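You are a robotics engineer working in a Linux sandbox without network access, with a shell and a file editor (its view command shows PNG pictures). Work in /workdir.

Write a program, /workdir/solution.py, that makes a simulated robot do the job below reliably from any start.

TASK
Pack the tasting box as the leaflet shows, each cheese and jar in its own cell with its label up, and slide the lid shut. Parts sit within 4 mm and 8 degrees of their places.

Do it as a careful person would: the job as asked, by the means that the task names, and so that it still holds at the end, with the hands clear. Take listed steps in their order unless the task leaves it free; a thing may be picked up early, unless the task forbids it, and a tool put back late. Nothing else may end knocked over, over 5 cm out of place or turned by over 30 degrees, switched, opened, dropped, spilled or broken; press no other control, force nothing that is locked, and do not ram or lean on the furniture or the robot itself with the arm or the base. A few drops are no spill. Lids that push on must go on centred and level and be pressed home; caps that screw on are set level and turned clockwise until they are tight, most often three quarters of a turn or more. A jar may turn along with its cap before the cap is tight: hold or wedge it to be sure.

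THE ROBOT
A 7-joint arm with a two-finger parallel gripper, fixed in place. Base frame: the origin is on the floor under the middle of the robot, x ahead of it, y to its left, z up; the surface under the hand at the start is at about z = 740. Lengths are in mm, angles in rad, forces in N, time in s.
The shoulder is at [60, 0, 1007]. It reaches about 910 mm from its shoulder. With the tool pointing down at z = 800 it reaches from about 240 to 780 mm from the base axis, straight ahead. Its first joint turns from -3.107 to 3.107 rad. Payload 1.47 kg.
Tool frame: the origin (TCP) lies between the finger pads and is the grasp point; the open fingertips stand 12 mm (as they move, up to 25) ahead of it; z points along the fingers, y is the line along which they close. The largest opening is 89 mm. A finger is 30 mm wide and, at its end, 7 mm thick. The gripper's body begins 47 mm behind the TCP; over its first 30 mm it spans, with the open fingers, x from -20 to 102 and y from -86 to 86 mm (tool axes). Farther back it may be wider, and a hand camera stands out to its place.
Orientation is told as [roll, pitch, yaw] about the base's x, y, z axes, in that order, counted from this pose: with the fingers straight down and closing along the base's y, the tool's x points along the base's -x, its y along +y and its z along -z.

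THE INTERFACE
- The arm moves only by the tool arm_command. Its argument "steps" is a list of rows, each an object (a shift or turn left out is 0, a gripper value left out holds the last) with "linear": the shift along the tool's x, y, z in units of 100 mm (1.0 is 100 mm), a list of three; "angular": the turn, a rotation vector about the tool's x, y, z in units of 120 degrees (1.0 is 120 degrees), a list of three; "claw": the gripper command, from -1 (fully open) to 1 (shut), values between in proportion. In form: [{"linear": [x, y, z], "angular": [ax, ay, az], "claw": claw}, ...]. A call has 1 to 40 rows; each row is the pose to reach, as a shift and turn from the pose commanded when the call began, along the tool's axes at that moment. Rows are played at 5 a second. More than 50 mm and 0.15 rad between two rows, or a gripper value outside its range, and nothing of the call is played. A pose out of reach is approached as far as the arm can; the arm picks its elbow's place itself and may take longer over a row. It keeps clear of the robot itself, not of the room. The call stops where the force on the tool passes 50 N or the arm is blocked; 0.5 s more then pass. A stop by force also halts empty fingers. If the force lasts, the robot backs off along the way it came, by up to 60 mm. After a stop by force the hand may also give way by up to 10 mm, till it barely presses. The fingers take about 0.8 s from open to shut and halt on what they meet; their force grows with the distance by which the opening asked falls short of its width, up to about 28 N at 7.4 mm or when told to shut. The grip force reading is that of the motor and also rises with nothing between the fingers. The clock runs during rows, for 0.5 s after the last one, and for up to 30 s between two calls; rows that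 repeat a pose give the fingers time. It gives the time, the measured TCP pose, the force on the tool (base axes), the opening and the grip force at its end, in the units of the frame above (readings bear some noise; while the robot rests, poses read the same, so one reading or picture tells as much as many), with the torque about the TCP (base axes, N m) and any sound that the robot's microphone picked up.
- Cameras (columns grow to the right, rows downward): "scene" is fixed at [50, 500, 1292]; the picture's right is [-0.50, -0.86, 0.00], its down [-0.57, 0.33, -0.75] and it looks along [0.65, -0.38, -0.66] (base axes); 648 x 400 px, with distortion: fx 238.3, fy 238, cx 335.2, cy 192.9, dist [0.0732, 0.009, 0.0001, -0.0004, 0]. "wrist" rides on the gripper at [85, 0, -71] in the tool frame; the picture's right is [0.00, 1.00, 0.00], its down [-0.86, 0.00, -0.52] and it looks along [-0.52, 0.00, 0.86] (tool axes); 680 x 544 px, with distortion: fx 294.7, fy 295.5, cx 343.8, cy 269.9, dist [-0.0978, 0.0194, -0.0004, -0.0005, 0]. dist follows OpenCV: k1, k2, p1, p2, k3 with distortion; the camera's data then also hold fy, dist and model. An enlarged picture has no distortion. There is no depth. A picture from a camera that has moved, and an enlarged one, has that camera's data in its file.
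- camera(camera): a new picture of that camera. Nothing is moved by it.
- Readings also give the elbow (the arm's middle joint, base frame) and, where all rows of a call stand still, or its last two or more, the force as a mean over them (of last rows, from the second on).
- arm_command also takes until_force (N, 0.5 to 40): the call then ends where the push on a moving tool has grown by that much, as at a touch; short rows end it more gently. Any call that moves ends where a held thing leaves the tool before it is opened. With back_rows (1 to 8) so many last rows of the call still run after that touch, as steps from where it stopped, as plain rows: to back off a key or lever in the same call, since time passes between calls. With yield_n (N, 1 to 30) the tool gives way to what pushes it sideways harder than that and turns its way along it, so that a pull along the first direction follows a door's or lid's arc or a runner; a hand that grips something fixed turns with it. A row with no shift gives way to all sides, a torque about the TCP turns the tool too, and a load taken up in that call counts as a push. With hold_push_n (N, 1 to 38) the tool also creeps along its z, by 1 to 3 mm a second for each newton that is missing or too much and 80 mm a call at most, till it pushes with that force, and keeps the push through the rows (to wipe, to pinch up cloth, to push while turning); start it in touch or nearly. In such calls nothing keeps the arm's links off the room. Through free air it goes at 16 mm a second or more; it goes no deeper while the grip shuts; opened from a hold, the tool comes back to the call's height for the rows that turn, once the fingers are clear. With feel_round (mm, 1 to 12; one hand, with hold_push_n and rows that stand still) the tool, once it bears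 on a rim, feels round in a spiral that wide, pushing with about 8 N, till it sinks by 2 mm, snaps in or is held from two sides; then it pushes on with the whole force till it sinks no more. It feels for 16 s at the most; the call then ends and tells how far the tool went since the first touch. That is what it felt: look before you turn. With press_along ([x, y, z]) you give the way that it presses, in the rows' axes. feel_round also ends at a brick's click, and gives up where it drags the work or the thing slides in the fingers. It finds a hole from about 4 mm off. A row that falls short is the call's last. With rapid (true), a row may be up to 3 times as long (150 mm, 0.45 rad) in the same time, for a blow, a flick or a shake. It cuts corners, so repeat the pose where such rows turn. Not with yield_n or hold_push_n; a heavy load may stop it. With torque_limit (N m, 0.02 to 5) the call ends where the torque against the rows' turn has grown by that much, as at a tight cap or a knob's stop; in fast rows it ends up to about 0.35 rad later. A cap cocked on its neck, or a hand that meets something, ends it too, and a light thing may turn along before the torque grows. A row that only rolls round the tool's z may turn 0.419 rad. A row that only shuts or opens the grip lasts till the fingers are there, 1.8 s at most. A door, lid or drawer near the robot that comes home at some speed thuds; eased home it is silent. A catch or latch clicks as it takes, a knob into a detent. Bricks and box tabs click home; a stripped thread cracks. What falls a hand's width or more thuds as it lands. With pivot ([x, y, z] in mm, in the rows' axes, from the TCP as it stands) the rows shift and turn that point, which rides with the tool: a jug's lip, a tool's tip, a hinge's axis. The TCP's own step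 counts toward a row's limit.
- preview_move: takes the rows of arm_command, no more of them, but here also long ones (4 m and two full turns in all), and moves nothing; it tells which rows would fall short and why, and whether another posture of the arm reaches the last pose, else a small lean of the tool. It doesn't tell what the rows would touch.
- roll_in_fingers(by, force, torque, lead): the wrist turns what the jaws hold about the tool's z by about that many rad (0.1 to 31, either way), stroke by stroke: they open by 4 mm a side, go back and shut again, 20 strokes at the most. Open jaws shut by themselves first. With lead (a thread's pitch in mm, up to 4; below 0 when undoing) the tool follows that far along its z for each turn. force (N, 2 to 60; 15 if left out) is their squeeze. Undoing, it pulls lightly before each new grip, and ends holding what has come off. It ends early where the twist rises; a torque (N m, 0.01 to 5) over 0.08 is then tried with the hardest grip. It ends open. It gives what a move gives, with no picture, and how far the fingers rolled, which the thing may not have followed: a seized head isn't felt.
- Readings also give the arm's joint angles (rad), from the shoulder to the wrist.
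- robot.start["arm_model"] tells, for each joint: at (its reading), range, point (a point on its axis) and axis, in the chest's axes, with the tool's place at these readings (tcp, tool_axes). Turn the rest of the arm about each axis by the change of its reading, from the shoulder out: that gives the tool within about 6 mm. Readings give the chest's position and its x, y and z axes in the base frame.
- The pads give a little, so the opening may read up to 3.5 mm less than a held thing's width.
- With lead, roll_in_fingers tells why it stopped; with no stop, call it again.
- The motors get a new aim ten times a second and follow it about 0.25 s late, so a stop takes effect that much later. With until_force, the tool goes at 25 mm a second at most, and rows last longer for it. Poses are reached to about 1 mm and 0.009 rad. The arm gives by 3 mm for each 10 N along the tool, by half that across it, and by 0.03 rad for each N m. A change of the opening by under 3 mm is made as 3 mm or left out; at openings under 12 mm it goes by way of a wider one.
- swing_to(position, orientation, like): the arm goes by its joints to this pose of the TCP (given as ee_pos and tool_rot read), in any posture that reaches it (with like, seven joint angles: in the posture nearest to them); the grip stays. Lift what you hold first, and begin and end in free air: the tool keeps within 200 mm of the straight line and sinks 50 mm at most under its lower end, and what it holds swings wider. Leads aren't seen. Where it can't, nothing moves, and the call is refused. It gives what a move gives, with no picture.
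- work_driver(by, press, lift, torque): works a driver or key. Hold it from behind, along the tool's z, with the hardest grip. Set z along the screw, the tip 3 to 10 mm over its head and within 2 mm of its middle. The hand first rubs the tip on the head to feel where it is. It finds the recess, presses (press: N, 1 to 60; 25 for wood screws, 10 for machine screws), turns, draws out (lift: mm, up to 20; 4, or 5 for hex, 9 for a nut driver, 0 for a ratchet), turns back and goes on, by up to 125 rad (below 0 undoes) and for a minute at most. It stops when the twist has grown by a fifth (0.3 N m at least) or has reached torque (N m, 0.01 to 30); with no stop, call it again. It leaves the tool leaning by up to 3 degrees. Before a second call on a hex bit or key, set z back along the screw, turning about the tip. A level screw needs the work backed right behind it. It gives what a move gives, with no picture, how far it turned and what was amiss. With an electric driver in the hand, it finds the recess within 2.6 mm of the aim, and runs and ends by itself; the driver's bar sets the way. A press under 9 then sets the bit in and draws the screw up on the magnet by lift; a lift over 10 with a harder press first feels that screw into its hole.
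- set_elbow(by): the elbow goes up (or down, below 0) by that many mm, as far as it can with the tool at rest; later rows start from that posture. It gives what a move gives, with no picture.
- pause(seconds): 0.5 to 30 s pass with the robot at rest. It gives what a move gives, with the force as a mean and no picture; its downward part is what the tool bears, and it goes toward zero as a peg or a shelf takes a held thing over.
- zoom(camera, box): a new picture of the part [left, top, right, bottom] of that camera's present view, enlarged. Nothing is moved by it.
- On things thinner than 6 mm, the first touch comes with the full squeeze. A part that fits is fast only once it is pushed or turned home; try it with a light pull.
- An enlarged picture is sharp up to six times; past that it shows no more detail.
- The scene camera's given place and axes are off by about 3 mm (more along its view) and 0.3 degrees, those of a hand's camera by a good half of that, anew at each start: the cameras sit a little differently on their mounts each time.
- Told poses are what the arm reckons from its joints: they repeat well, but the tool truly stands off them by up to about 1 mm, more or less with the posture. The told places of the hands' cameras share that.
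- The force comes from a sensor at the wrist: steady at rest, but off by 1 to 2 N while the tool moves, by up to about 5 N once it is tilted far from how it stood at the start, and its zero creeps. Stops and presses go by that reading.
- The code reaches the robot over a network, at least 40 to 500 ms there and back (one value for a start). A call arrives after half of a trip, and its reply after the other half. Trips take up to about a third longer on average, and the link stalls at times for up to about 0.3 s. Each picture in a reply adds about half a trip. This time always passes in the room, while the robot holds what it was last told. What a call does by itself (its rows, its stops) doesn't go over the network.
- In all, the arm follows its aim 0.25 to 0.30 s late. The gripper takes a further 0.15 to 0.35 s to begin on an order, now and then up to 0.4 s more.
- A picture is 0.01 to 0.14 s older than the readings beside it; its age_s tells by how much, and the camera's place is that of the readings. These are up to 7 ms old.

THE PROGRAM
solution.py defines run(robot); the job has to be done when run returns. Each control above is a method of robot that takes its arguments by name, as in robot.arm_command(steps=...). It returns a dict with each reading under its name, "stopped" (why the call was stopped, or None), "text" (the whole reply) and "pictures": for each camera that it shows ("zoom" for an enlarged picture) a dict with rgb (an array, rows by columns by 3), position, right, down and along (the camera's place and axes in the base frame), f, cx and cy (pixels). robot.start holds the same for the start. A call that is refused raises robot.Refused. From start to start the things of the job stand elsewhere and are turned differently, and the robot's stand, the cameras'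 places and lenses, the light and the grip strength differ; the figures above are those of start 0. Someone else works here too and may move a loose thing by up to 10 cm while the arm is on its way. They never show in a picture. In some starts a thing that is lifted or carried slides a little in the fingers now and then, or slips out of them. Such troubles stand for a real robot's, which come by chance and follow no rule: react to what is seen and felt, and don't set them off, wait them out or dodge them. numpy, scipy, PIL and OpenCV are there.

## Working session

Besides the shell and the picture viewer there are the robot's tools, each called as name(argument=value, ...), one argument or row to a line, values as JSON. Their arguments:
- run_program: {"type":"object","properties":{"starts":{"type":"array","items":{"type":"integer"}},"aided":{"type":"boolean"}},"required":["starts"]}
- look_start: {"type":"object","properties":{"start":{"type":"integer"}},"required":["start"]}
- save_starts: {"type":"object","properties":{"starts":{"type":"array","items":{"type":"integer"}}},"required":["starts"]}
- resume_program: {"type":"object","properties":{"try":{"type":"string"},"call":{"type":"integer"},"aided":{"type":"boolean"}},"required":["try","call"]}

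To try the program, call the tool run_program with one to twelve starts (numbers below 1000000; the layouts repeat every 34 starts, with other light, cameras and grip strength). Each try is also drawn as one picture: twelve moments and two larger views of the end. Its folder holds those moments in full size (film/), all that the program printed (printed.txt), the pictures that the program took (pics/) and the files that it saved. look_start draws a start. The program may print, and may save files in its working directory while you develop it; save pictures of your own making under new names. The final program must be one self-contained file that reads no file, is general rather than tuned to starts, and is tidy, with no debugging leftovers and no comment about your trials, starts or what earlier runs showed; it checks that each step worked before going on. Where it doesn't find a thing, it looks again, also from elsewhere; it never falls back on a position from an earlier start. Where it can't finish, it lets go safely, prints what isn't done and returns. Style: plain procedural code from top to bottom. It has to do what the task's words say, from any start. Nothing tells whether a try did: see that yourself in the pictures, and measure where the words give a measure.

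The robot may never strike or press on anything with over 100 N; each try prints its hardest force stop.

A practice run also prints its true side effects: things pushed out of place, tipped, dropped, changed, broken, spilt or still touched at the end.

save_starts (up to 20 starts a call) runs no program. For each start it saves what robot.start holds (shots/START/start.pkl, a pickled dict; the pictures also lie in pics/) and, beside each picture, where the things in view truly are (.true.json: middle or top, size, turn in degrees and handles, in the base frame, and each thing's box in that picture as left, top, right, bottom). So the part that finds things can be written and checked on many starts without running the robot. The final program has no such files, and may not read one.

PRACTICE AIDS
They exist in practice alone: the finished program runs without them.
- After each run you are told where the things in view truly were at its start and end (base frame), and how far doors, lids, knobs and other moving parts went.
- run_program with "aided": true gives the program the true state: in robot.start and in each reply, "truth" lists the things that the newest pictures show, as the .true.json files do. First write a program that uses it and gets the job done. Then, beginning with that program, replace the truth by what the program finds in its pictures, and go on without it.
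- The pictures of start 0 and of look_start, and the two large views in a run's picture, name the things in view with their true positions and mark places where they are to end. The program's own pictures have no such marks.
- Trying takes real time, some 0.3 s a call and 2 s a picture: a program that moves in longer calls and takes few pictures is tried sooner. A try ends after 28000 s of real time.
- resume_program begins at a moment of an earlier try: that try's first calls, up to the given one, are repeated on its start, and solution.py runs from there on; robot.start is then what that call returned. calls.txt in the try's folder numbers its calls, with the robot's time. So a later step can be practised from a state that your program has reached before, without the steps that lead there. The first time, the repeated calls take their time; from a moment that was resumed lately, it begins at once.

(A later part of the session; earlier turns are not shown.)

```bash
cd /workdir && ls dev dev/parts && wc -l dev/parts/*.py && cat dev/build.py
```

```text
dev:
a.png
b.png
build.py
colstat.py
e.py
g
inject.py
l.sh
leaf.py
lib0.py
log.sh
m.png
m1.png
m2.png
meas.py
mont.py
note.py
off.py
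ortho.py
parts
parts_019
pics.py
scenes0.png
scenes12.png
scenes24.png
state12.pkl
state9.pkl
sub.py
surv.py
t1.py
t10.py
t11.py
t12.py
t2.py
t3.py
t4.py
t5.py
t6.py
t7.py
t8.py
t9.py
t_div.py
t_leaf.py
t_lid.py
t_surv.py
tab.py
w_043_start33.pkl
w_043_start41.pkl
worlds.pkl
x1.py
x10.py
x11.py
x12.py
x13.py
x14.py
x15.py
x15a.py
x15b.py
x16.py
x17.py
x18.py
x18a.py
x19.py
x2.py
x3.py
x4.py
x5.py
x7.py
x8.py
x9.py

dev/parts:
a_head.py
b_move.py
c_see.py
d_look.py
e_take.py
f_box.py
g_pack.py
h_lid.py
z_run.py
   254 dev/parts/a_head.py
   237 dev/parts/b_move.py
   535 dev/parts/c_see.py
   279 dev/parts/d_look.py
   306 dev/parts/e_take.py
    87 dev/parts/f_box.py
   397 dev/parts/g_pack.py
   210 dev/parts/h_lid.py
    43 dev/parts/z_run.py
  2348 total
import sys,glob
s=''.join(open(f).read() for f in sorted(glob.glob('/workdir/dev/parts/*.py')))
for f in sys.argv[1:]: s+='\n\n'+open(f).read()
open('/workdir/solution.py','w').write(s); compile(s,'s','exec')
```

```bash
cd /workdir && cat runs/057_start90/log.txt | tail -80
```

```text
[681] calibrated [-1.3, 0.9, -1.0] rms 0.36 n 4  |F 0.3 -0.4 0.6 T 0.06 0.05 0.04 w 88.3 0.0  
[696] any way [480.  79. 768.] standing 0.03 leaning 0.51 lying 0.88  |F 0.4 -0.5 0.3 T 0.06 0.06 0.03 w 88.3 0.0  
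[696] nearby nettle cheese q 0.88 ([480.2, 96.0, 772.3], [-115.55, -81.0, -160.5]) |F 0.4 -0.5 0.3 T 0.06 0.06 0.03 w 88.3 0.0  
[735] elbow [0.684, 0.007, -0.506, 2.363, 0.003, 0.768, -1.319] -> [0.686, 0.007, -0.504, 2.365, 0.002, 0.768, -1.316]  |F 0.5 -0.6 0.2 T 0.1 0.07 0.04 w 0.0 21.4  
[739] stop stopped in row 7: the force on the tool changed by as much as was asked; the commanded pose now lies on the row's line, as far along as the tool got  |F 0.5 -0.1 1.3 T 0.09 0.08 0.03 w 0.0 21.9 stopped in row 7: the force on the tool changed by as much a 
[739] pressing ([0.3, 0.9, 1.3], [0.11, -0.17, -0.02]) |F 0.5 -0.1 1.3 T 0.09 0.08 0.03 w 0.0 21.9 stopped in row 7: the force on the tool changed by as much a 
[743] drawn ([30.6, 1.8, 1.4], [-0.0, -0.4, 0.15]) |F 0.3 -3.6 6.4 T -0.03 0.07 0.05 w 0.0 21.5  
[766] spot box q 0.91 moved 4.3 ([544.6, 117.0, 739.9], [0.0, -0.0, 174.51]) |F 0.6 -0.3 0.2 T 0.05 0.1 0.03 w 88.8 0.1  
[766] any way [481.  95. 768.] standing 0.07 leaning 0.51 lying 0.76  |F 0.6 -0.3 0.2 T 0.05 0.1 0.03 w 88.8 0.1  
[766] nearby nettle cheese q 0.76 ([482.8, 113.8, 772.3], [163.32, -85.3, -77.76]) |F 0.6 -0.3 0.2 T 0.05 0.1 0.03 w 88.8 0.1  
[809] stop stopped in row 7: the force on the tool changed by as much as was asked; the commanded pose now lies on the row's line, as far along as the tool got  |F 0.5 -0.1 0.9 T 0.05 0.08 0.04 w 0.0 22.4 stopped in row 7: the force on the tool changed by as much a 
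[809] pressing ([0.2, 0.4, 1.0], [-0.0, 0.23, 0.29]) |F 0.5 -0.1 0.9 T 0.05 0.08 0.04 w 0.0 22.4 stopped in row 7: the force on the tool changed by as much a 
[812] drawn ([18.9, 1.1, 1.1], [-0.18, 0.12, 0.41]) |F -0.2 -3.3 7.7 T -0.05 0.1 0.03 w 0.0 21.8  
[833] spot box q 0.92 moved 5.1 ([545.3, 121.9, 739.9], [0.01, -0.01, 173.25]) |F 0.7 -0.1 0.3 T 0.02 0.12 0.04 w 88.8 0.0  
[833] any way [484. 100. 768.] standing 0.07 leaning 0.55 lying 0.74  |F 0.7 -0.1 0.3 T 0.02 0.12 0.04 w 88.8 0.0  
[833] nearby nettle cheese q 0.74 ([485.1, 120.0, 771.8], [158.47, -86.03, -73.23]) |F 0.7 -0.1 0.3 T 0.02 0.12 0.04 w 88.8 0.0  
[856] take nettle cheese [435.13, 0.23, 802.07, 1.25, -0.0, 0.0]  |F 0.5 0.3 0.2 T -0.01 0.08 0.01 w 88.8 0.0  
[870] stop stopped in row 9: the force on the tool changed by as much as was asked; the commanded pose now lies on the row's line, as far along as the tool got  |F 0.4 -0.2 1.4 T 0.0 0.15 0.05 w 53.2 0.5 stopped in row 9: the force on the tool changed by as much a 
[870] missed nettle cheese  |F 0.4 -0.2 1.4 T 0.0 0.15 0.05 w 53.2 0.5 stopped in row 9: the force on the tool changed by as much a 
[873] take nettle cheese [432.21, 0.21, 800.66, 1.28, 0.29, -0.09]  |F 0.9 -0.1 0.2 T 0.02 0.15 0.03 w 52.8 0.2  
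[885] stop stopped in row 10: the force on the tool changed by as much as was asked; the commanded pose now lies on the row's line, as far along as the tool got  |F 0.9 0.4 1.7 T -0.01 0.13 0.05 w 52.8 0.1 stopped in row 10: the force on the tool changed by as much  
[885] missed nettle cheese  |F 0.9 0.4 1.7 T -0.01 0.13 0.05 w 52.8 0.1 stopped in row 10: the force on the tool changed by as much  
[888] take nettle cheese [435.04, 0.23, 805.58, 1.25, -0.0, 0.0]  |F 0.9 -0.2 0.5 T 0.01 0.14 0.08 w 52.8 0.1  
[900] stop stopped in row 11: the force on the tool changed by as much as was asked; the commanded pose now lies on the row's line, as far along as the tool got  |F 1.0 -0.1 1.1 T 0.0 0.15 0.05 w 52.8 0.1 stopped in row 11: the force on the tool changed by as much  
[900] missed nettle cheese  |F 1.0 -0.1 1.1 T 0.0 0.15 0.05 w 52.8 0.1 stopped in row 11: the force on the tool changed by as much  
[914] stop stopped in row 7: the force on the tool changed by as much as was asked; the commanded pose now lies on the row's line, as far along as the tool got  |F 0.7 0.0 0.9 T -0.01 0.12 0.03 w 0.0 23.1 stopped in row 7: the force on the tool changed by as much a 
[914] pressing ([0.0, 1.5, 0.6], [-0.12, 0.18, -0.04]) |F 0.7 0.0 0.9 T -0.01 0.12 0.03 w 0.0 23.1 stopped in row 7: the force on the tool changed by as much a 
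[918] drawn ([18.6, 1.5, 0.7], [-0.3, 0.12, 0.19]) |F 0.0 -2.9 6.2 T -0.09 0.1 0.02 w 0.0 22.0  
[938] spot box q 0.90 moved 4.8 ([543.1, 126.1, 739.9], [0.01, -0.01, 172.08]) |F 0.8 0.1 0.2 T -0.01 0.13 0.04 w 88.8 0.1  
[938] any way [482. 104. 768.] standing 0.06 leaning 0.50 lying 0.82  |F 0.8 0.1 0.2 T -0.01 0.13 0.04 w 88.8 0.1  
[938] nearby nettle cheese q 0.82 ([485.3, 125.0, 772.2], [-167.42, -86.44, -110.48]) |F 0.8 0.1 0.2 T -0.01 0.13 0.04 w 88.8 0.1  
[963] take nettle cheese [435.47, 0.24, 809.1, 1.19, -0.0, 0.0]  |F 0.8 0.1 0.1 T -0.02 0.12 -0.01 w 88.8 0.1  
[984] bad grip  |F 1.2 0.3 2.8 T 0.02 0.24 0.03 w 38.9 0.3  
[985] missed nettle cheese  |F 0.8 0.1 0.4 T -0.02 0.12 0.03 w 52.8 0.1  
[987] take nettle cheese [435.65, 0.24, 809.1, -0.39, 0.0, 0.0]  |F 1.0 0.0 0.0 T 0.01 0.16 0.03 w 52.8 0.1  
[1002] stop stopped in row 9: the force on the tool changed by as much as was asked; the commanded pose now lies on the row's line, as far along as the tool got  |F 0.4 0.3 1.3 T -0.06 0.16 0.02 w 46.4 0.5 stopped in row 9: the force on the tool changed by as much a 
[1002] missed nettle cheese  |F 0.4 0.3 1.3 T -0.06 0.16 0.02 w 46.4 0.5 stopped in row 9: the force on the tool changed by as much a 
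Stopped enough
```

```bash
cd /workdir && cat dev/parts/a_head.py dev/parts/b_move.py
```

```text
"""Pack the tasting box as its leaflet shows and slide the lid shut.

Lengths are in mm and angles in rad. Poses are 4x4 matrices in the base frame.
A thing's own frame has its origin in the middle of its underside; +x of the box
is its low, open end and +x of the lid is its handle.
"""
import itertools

import cv2
import numpy as np
from scipy import ndimage
from scipy.optimize import least_squares
from scipy.spatial.transform import Rotation

TABLE = 740.0
SHOULDER = np.array([60.0, 0.0, 1007.0])
DOWN = np.diag([-1.0, 1.0, -1.0, 1.0])  # the tool at roll = pitch = yaw = 0
FULL_OPEN = 88.8

FLOOR, WEB_TOP, SILL, GROOVE_TOP, RIM = 5.0, 35.0, 54.0, 60.3, 66.0  # heights in the box
SLOT_X, CELL_X, CELL_Y = 31.33, 62.67, 32.0
HANDLE_X = 87.5
HANDLE = (HANDLE_X - 7.6, HANDLE_X + 7.6, -59, 59, 5, 18.5)
DIVIDER = (-2, 2, -61, 61, 0, 30)
LID_HOME = 3.5  # x of the shut lid in the box
ASKEW = (-0.008, -0.006, 0.087)  # the lid's roll, pitch and yaw as it enters: one corner of its nose leads and is lowest
PUSH = 1.0  # N; with more than this, the lid is pushing the box along

# name: colour class, radius, height
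GOODS = {
    "chilli cheese": ("red", 25.25, 40.0),
    "nettle cheese": ("green", 25.25, 40.0),
    "young cheese": ("yellow", 25.25, 40.0),
    "old cheese": ("black", 25.25, 40.0),
    "fig jar": ("purple", 21.9, 44.0),
    "mustard jar": ("white", 21.9, 44.0),
}
LABEL_RADIUS = 11.74  # of the white disc on a cheese
FLATS = 46.7  # a cheese is this wide, and steadiest, when gripped 22.5 degrees off its label's stripe
OFF_CENTRE = 9.0  # held so far along the pads, a cheese goes into a corner with the fingers clear of both walls
RIGHTING_LEAN, RIGHTING_TURN = -0.5, 1.3  # a fallen thing is gripped at this lean and turned past its tipping point
DIVIDERS = ("first divider", "second divider")

# The leaflet's steps: the dividers, the back row, the front row. name: x and y in the box
PLAN = {
    "first divider": (SLOT_X, 0), "second divider": (-SLOT_X, 0),
    "chilli cheese": (-CELL_X, CELL_Y), "nettle cheese": (CELL_X, CELL_Y), "fig jar": (0, CELL_Y),
    "young cheese": (-CELL_X, -CELL_Y), "old cheese": (CELL_X, -CELL_Y), "mustard jar": (0, -CELL_Y),
}

rig = {}  # the robot, its last reply and what has been learnt about its camera
world = {}  # name: pose of each thing that has been found


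# ---------------------------------------------------------------- geometry

def shift(x=0.0, y=0.0, z=0.0):
    pose = np.eye(4)
    pose[:3, 3] = x, y, z
    return pose


def turn(x=0.0, y=0.0, z=0.0):
    pose = np.eye(4)
    pose[:3, :3] = Rotation.from_rotvec([x, y, z]).as_matrix()
    return pose


def flat_pose(x, y, z, yaw):
    return shift(x, y, z) @ turn(z=yaw)


def inv(pose):
    return np.linalg.inv(pose)


def apply(pose, points):
    return np.asarray(points, float) @ pose[:3, :3].T + pose[:3, 3]


def rotvec(pose):
    return Rotation.from_matrix(pose[:3, :3]).as_rotvec()


def yaw_of(pose):
    return np.arctan2(pose[1, 0], pose[0, 0])


def tilt_of(pose):
    return np.arccos(np.clip(pose[2, 2], -1, 1))


def wrap(angle):
    return (angle + np.pi) % (2 * np.pi) - np.pi


def unit(v):
    return v / np.maximum(np.linalg.norm(v, axis=-1, keepdims=True), 1e-9)


def apart(a, b):
    return np.linalg.norm(a[:3, 3] - b[:3, 3])


def angle_between(a, b):
    return np.linalg.norm(rotvec(a @ inv(b)))


def nudged(pose, step):
    """The pose shifted and turned about its own origin, along the base's axes."""
    moved = turn(*step[3:]) @ pose
    moved[:3, 3] = pose[:3, 3] + step[:3]
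    return moved


def ramp(value, low, high):
    return np.clip((value - low) / (high - low), 0, 1)


def corners(slab):
    """A slab is (x0, x1, y0, y1, z0, z1)."""
    return np.array(list(itertools.product(slab[0:2], slab[2:4], slab[4:6])), float)


def grown(slab, by):
    return np.add(slab, [-by, by] * 3)


def slab_edges(slab):
    c = corners(slab)
    return [(c[i], c[i | bit]) for i in range(8) for bit in (1, 2, 4) if not i & bit]


def both_sides(slab):
    return [slab, (*slab[:2], -slab[3], -slab[2], *slab[4:])]


def chain(*points):
    return list(zip(points, points[1:]))


def mirrored(edges):
    return list(edges) + [(np.multiply(a, (1, -1, 1)), np.multiply(b, (1, -1, 1))) for a, b in edges]


def along_edges(edges, spacing):
    """Evenly spaced points on these edges, and the edge's direction at each."""
    points, tangents = [], []
    for a, b in np.array(edges, float):
        count = max(1, int(np.linalg.norm(b - a) / spacing))
        points += [a + (b - a) * (k + 0.5) / count for k in range(count)]
        tangents += [unit(b - a)] * count
    return np.array(points), np.array(tangents)


def ray_hits(origin, rays, slabs):
    """Distance along each ray to each slab (rays by slabs), infinite for a miss."""
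    bounds = np.asarray(slabs, float).reshape(-1, 3, 2) - origin[None, :, None]
    t = bounds[None] / np.where(np.abs(rays) < 1e-9, 1e-9, rays)[:, None, :, None]
    near, far = t.min(3).max(2), t.max(3).min(2)
    return np.where((near < far) & (near > 0), near, np.inf)


# ---------------------------------------------------------------- shapes

def box_shape():
    slabs = [(-100, 100, -70, 70, 0, FLOOR), (-100, -92, -70, 70, 0, RIM), (92, 100, -70, 70, 0, SILL),
             (-92, 92, -2, 2, 0, WEB_TOP)]
    for slab in (-100, 100, 62, 70, 0, SILL), (-100, 100, 66, 70, 0, RIM), (-100, 100, 62, 70, GROOVE_TOP, RIM):
        slabs += both_sides(slab)
    edges = chain((100, 0, 0), (100, 70, 0), (-100, 70, 0), (-100, 0, 0))
    edges += chain((-100, 0, RIM), (-100, 70, RIM), (100, 70, RIM), (100, 62, RIM), (-92, 62, RIM), (-92, 0, RIM))
    edges += [((x, 70, 0), (x, 70, RIM)) for x in (-100, 100)]
    edges += [((92, 0, SILL), (92, 62, SILL)), ((100, 0, SILL), (100, 66, SILL))]
    edges += [((a, 2, WEB_TOP), (b, 2, WEB_TOP)) for a, b in ((-92, -36), (-27, 27), (36, 92))]
    return {"slabs": slabs, "colours": ["wood"] * len(slabs), "edges": along_edges(mirrored(edges), 4),
            "hull": (-100, 100, -70, 70, 0, RIM)}


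def lid_shape():
    edges = []
    for z in 0, 5:
        edges += chain((-95.5, 0, z), (-95.5, 61, z), (-87.5, 65, z), (95.5, 65, z), (95.5, 0, z))
    return {"slabs": [(-87.5, 95.5, -65, 65, 0, 5), (-95.5, -87.5, -61.5, 61.5, 0, 5), HANDLE],
            "colours": ["wood", "wood", "brown"], "edges": along_edges(mirrored(edges) + slab_edges(HANDLE), 4),
            "creases": False, "hull": (-95.5, 95.5, -65, 65, 0, 19)}


def plate_shape(slab, colour, shown_from=0):
    """A plate, known by its edges above some height."""
    edges = [(np.maximum(a, (-999, -999, shown_from)), b) for a, b in slab_edges(slab) if b[2] >= shown_from]
    return {"slabs": [slab], "colours": [colour], "edges": along_edges(edges, 4), "creases": False, "hull": slab}


def circle(radius, z, count=48):
    around = np.linspace(0, 2 * np.pi, count, endpoint=False)
    return np.column_stack([radius * np.cos(around), radius * np.sin(around), np.full(count, z)])


def round_shape(name):
    """A cheese is known by its rounded outline and its label, a jar by its cap; once fallen, by its whole outline."""
    colour, radius, height = GOODS[name]
    shape = {"hull": (-radius, radius, -radius, radius, 0, height), "colours": [colour, "pale"]}
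    if "jar" in name:
        profile = [(radius, height - 10.3), (radius, height - 0.9), (radius - 0.9, height)]
        foot = [(radius - 2, 0), (radius + 0.5, 3), (radius + 0.5, 28)]
        shape["colours"] = ["light" if colour == "white" else colour]
    else:
        profile, foot = [(radius - 5 + 5 * np.cos(a), z + way * 5 * np.sin(a)) for a in np.linspace(0, np.pi / 2, 4)
                         for z, way in ((5, -1), (height - 5, 1))], []
        shape["label"] = circle(LABEL_RADIUS, height)
    shape["skin"] = np.vstack([circle(*level) for level in profile])
    shape["fallen"] = {"skin": np.vstack([circle(*level) for level in profile + foot]), "colours": ["solid"]}
    return shape


SHEET = turn(x=-np.radians(27.0))  # the leaflet's sheet leans back from its bottom edge
SHAPES = {name: round_shape(name) for name in GOODS}
SHAPES.update({name: dict(plate_shape(DIVIDER, "brown", 14), fallen=plate_shape(DIVIDER, "brown")) for name in DIVIDERS})
SHAPES.update(box=box_shape(), lid=lid_shape(), handle=plate_shape(HANDLE, "brown"),
              leaflet=plate_shape((-210, 210, 0, 1, 0, 297), "paper"))


def outer_points(name, margin=0.0):
    """Points whose convex hull holds a thing with this margin."""
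    if name not in GOODS:
        return corners(grown(SHAPES[name]["hull"], margin))
    skin = SHAPES[name]["fallen"]["skin"]
    return skin + margin * unit(skin - (0, 0, GOODS[name][2] / 2))


def middle_of(name, pose):
    return apply(pose, (0, 0, SHAPES[name]["hull"][5] / 2))


def upended(name, pose):
    return pose @ shift(z=SHAPES[name]["hull"][5]) @ turn(y=np.pi)


def fallen(name, pose):
    return name in PLAN and tilt_of(pose) > (0.8 if name in GOODS else 0.15)


def finger_tip(width):
    """How far the fingertips stand ahead of the TCP at this opening."""
    return np.sqrt(55.0 ** 2 - (width / 2 - 8.9) ** 2) - 30.0


def finger_slabs(width):
    tip, half = finger_tip(width), width / 2
    return (both_sides((-16, 16, half, half + 7.5, tip - 40, tip))
            + both_sides((-9, 9, half, half + 15, tip - 40, tip - 7.5))
            + both_sides((-18, 18, max(half - 8, 0), half + 18, tip - 56, tip - 38))
            + [(-20, 20, -half - 42, half + 42, -80, tip - 52), (-22, 22, -55, 55, -80, -46)])


# ---------------------------------------------------------------- reach and clearance

def surface_points(slab, spacing):
    axes = [np.linspace(a, b, int(np.ceil((b - a) / spacing)) + 1) for a, b in zip(slab[::2], slab[1::2])]
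    points = np.array(list(itertools.product(*axes)))
    return points[np.any((points == slab[::2]) | (points == slab[1::2]), axis=1)]


def hand_points(width):
    """Points on the hand, its camera and the wrist, in the tool frame."""
    slabs = finger_slabs(width) + [(50, 104, -28, 28, -115, -47), (-45, 45, -56, 56, -200, -75),
                                   (-55, 55, -55, 55, -300, -200)]
    return np.vstack([surface_points(slab, 8 if k < 6 else 25) for k, slab in enumerate(slabs)])


def gap_to_slab(slab, points):
    beyond = np.maximum(slab[::2] - points, points - slab[1::2])
    return np.linalg.norm(beyond.clip(0), axis=-1) + beyond.max(-1).clip(None, 0)


def gap_to(name, points, hollow=False):
    """Distance from each point to a thing, negative inside it. The box counts as solid unless told otherwise."""
    local, hull = apply(inv(world[name]), points), SHAPES[name]["hull"]
    if name in GOODS:
        radial = np.stack([np.hypot(local[..., 0], local[..., 1]), local[..., 2]], axis=-1)
        return gap_to_slab((-99, min(hull[1], FLATS / 2), *hull[4:]), radial)
    if name == "leaflet":
        return gap_to_slab((-210, 210, 0, 130, -60, 297), local)
    return np.min([gap_to_slab(slab, local) for slab in (SHAPES[name]["slabs"] if hollow else [hull])], axis=0)


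def clearance(points, skip=(), hollow=False):
    """The least distance from these points to the robot's foot and the things found so far."""
    foot = np.hypot(*(points[..., :2] - SHOULDER[:2]).T).min() - 90
    return min([foot] + [gap_to(name, points, hollow).min() for name in world if name not in skip])


def split_lean(pose):
    """A tool pose as its lean from upright (a level rotation vector) and its yaw."""
    axis = np.cross((0, 0, 1), -pose[:3, 2])
    lean = unit(axis) * np.arctan2(np.linalg.norm(axis), -pose[2, 2])
    return lean, yaw_of(turn(*-lean) @ pose @ DOWN)


def polar(pose):
    """Radius, bearing and height about the first joint; the last joint's turn; the lean seen along the bearing."""
    x, y, z = pose[:3, 3] - (SHOULDER[0], 0, 0)
    bearing = np.arctan2(y, x)
    lean, yaw = split_lean(pose)
    return np.array([np.hypot(x, y), bearing, z, wrap(yaw - bearing - np.pi), *apply(turn(z=-bearing), lean)[:2]])


def from_polar(c):
    return (shift(SHOULDER[0]) @ turn(z=c[1]) @ shift(c[0], 0, c[2]) @ turn(c[4], c[5])
            @ turn(z=c[3] + np.pi) @ DOWN)


def stretch_left(pose):
    """How much farther the wrist could get from the shoulder at this tool pose."""
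    x, y, z = apply(inv(pose), SHOULDER)
    return 648 - np.hypot(np.hypot(x, y) - 76, z + 247)


def reach_margin(pose):
    """Room to spare (mm) against full stretch, the robot's own body and the last joint's stop."""
    c, wrist = polar(pose), apply(pose, (0, 0, -247)) - SHOULDER
    return min(stretch_left(pose) - 12, c[0] - 200, np.hypot(*wrist[:2]) - 180, (2.7 - abs(c[3])) * 100)


def upright(x, y, z, yaw):
    return flat_pose(x, y, z, yaw) @ DOWN


def raised(pose, by):
    return shift(z=by) @ pose


def above(pose, height):
    """A tool pose this much higher, drawn in towards the robot if it is out of reach."""
    c = polar(raised(pose, height))
    while stretch_left(from_polar(c)) < 14 and c[0] > 300:
        c[0] -= 5
    return from_polar(c)


# ---------------------------------------------------------------- moving

def call(control, **arguments):
    reply = getattr(rig["robot"], control)(**arguments)
    if "ee_pos" in reply:
        rig["now"] = reply
    return reply


def tool():
    pose = shift(*rig["now"]["ee_pos"])
    pose[:3, :3] = Rotation.from_euler("xyz", rig["now"]["tool_rot"]).as_matrix()
    return pose @ DOWN


def opening():
    return float(np.clip(rig["now"]["gripper_width"], 0, FULL_OPEN))


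def claw_for(width):
    return float(np.clip(1 - 2 * width / FULL_OPEN, -1, 1))


def play(poses, width=None, **options):
    """Run through these tool poses, one per row; gives the reason if the arm was stopped.

    Rows count from the last aim rather than from the measured pose, which would make the hand hunt.
    """
    while poses:
        rows = []
        for pose in poses[:40]:
            step = inv(rig["aim"]) @ pose
            if np.linalg.norm(rotvec(step)) > 2.5:
                break
            rows.append({"linear": (step[:3, 3] / 100).tolist(), "angular": (rotvec(step) / np.radians(120)).tolist()})
            if width is not None:
                rows[-1]["claw"] = claw_for(width)
        stopped = call("arm_command", steps=rows, **options)["stopped"]
        rig["aim"], poses = poses[len(rows) - 1], poses[len(rows):]
        if not stopped and (apart(tool(), rig["aim"]) > 15 or angle_between(tool(), rig["aim"]) > 0.06):
            stopped = "fell short"
        if stopped:
            note("stop " + stopped)
            rig["aim"] = tool()
            return stopped
    return None


def between(start, goal, step):
    change = np.concatenate([goal[:3, 3] - start[:3, 3], rotvec(goal @ inv(start))])
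    count = int(np.ceil(max(np.linalg.norm(change[:3]) / step, np.linalg.norm(change[3:]) / min(0.12, step / 100), 1)))
    return [nudged(start, change * k / count) for k in range(1, count + 1)]


def route(goals, step, rest=1, **options):
    """Go straight from pose to pose, by step mm per row, and stay at the last for some rows."""
    poses = [pose for a, b in chain(rig["aim"], *goals) for pose in between(a, b, step)]
    return play(poses + [goals[-1]] * rest, **options)


def line(goal, step=25.0, rest=1, **options):
    return route([goal], step, rest, **options)


def settle(goal):
    """Go to a pose and take out what is left between the tool and it."""
    if apart(rig["aim"], goal) > 2 or angle_between(rig["aim"], goal) > 0.01:
        line(goal, 15)
    for _ in range(3):
        askew = angle_between(tool(), goal) > 0.006
        if apart(tool(), goal) < 0.45 and not askew:
            break
        rig["aim"] = tool() if askew else shift(*(tool() - rig["aim"])[:3, 3]) @ rig["aim"]
        line(goal)


def grip(width):
    call("arm_command", steps=[{"claw": claw_for(width)}] * 2)


def open_wide():
    if not rig["held"] and opening() < 80:
        grip(FULL_OPEN)


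def polar_path(stations, step):
    poses = []
    for a, b in zip(stations, stations[1:]):
        d = b - a
        length = np.linalg.norm([d[0], d[1] * max(a[0], b[0]), d[2]])
        angle = abs(d[1] + d[3]) + np.hypot(d[4], d[5]) + abs(d[1]) * max(np.hypot(*a[4:]), np.hypot(*b[4:]))
        count = int(np.ceil(max(length / step, angle / (step * 0.003)) - 0.01))
        poses += [from_polar(a + d * k / count) for k in range(1, count + 1)]
    return poses


def sweep(goal):
    """Swing to a pose in free air, by the lowest way that keeps the hand and its load clear, and come to rest."""
    points, held = hand_points(opening()), rig["held"]
    if held:
        points = np.vstack([points, apply(rig["in hand"], surface_points(SHAPES[held]["hull"], 20))])
    if "box" in world and gap_to("box", apply(tool(), points)).min() < -1:
        line(above(tool(), 50), 12)
    start, end = polar(tool()), polar(goal)
    start[3] += 2 * np.pi * np.round((-rig["now"]["joint angles"][6] - start[3]) / (2 * np.pi))
    wanted = min(14, clearance(apply(tool(), points), [held]) - 1, clearance(apply(goal, points), [held]) - 1)
    best = (-np.inf, [])
    for height, radius in itertools.product((0, 870, 910, 960, 1040, 1120), (900, 560, 470, 380, 320)):
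        stations = [start, start.copy(), end.copy(), end]
        for c in stations[1:3]:
            c[0], c[2] = min(c[0], radius), max(c[2], height)
        path = polar_path(stations, 24 if held else 42) + [goal]
        room = min(min(clearance(apply(pose, points), [held]), stretch_left(pose) + 20) for pose in path)
        if room > best[0]:
            best = (room, path)
        if room >= wanted:
            break
    rig["aim"] = tool()
    return play(best[1] + [goal] * 2)


def elbow_drift():
    return abs(rig["now"]["joint angles"][2])


def square_elbow():
    """Swing the elbow back into the upright plane through the hand, where all joints have room to spare."""
    pose, joints = rig["aim"], rig["now"]["joint angles"]
    _, bearing, _, twist = polar(pose)[:4]
    like = [bearing, joints[1] * np.cos(joints[2]), 0, joints[3], 0, joints[5], -twist]
    try:
        call("swing_to", position=pose[:3, 3].tolist(), like=[float(angle) for angle in like],
             orientation=Rotation.from_matrix((pose @ DOWN)[:3, :3]).as_euler("xyz").tolist())
        note(f"elbow {joints} -> {rig['now']['joint angles']}") if abs(joints[2]) > 1 or elbow_drift() > 0.4 else 0
        rig["aim"] = tool()
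    except rig["robot"].Refused as e:
        note(f"elbow refused {e}")


def travel(goal):
    """Go to a pose in free air. The elbow drifts sideways over many moves, and is brought back where there is room."""
    stopped = sweep(goal)
    if elbow_drift() > 1.1:
        still_held()
        sweep(from_polar([420, polar(goal)[1], TABLE + 440, 0, 0, 0]))
        square_elbow()
        return sweep(goal)
    if elbow_drift() > 0.4 and not rig["held"] and goal[2, 3] > TABLE + 120:
        square_elbow()
    return stopped
```

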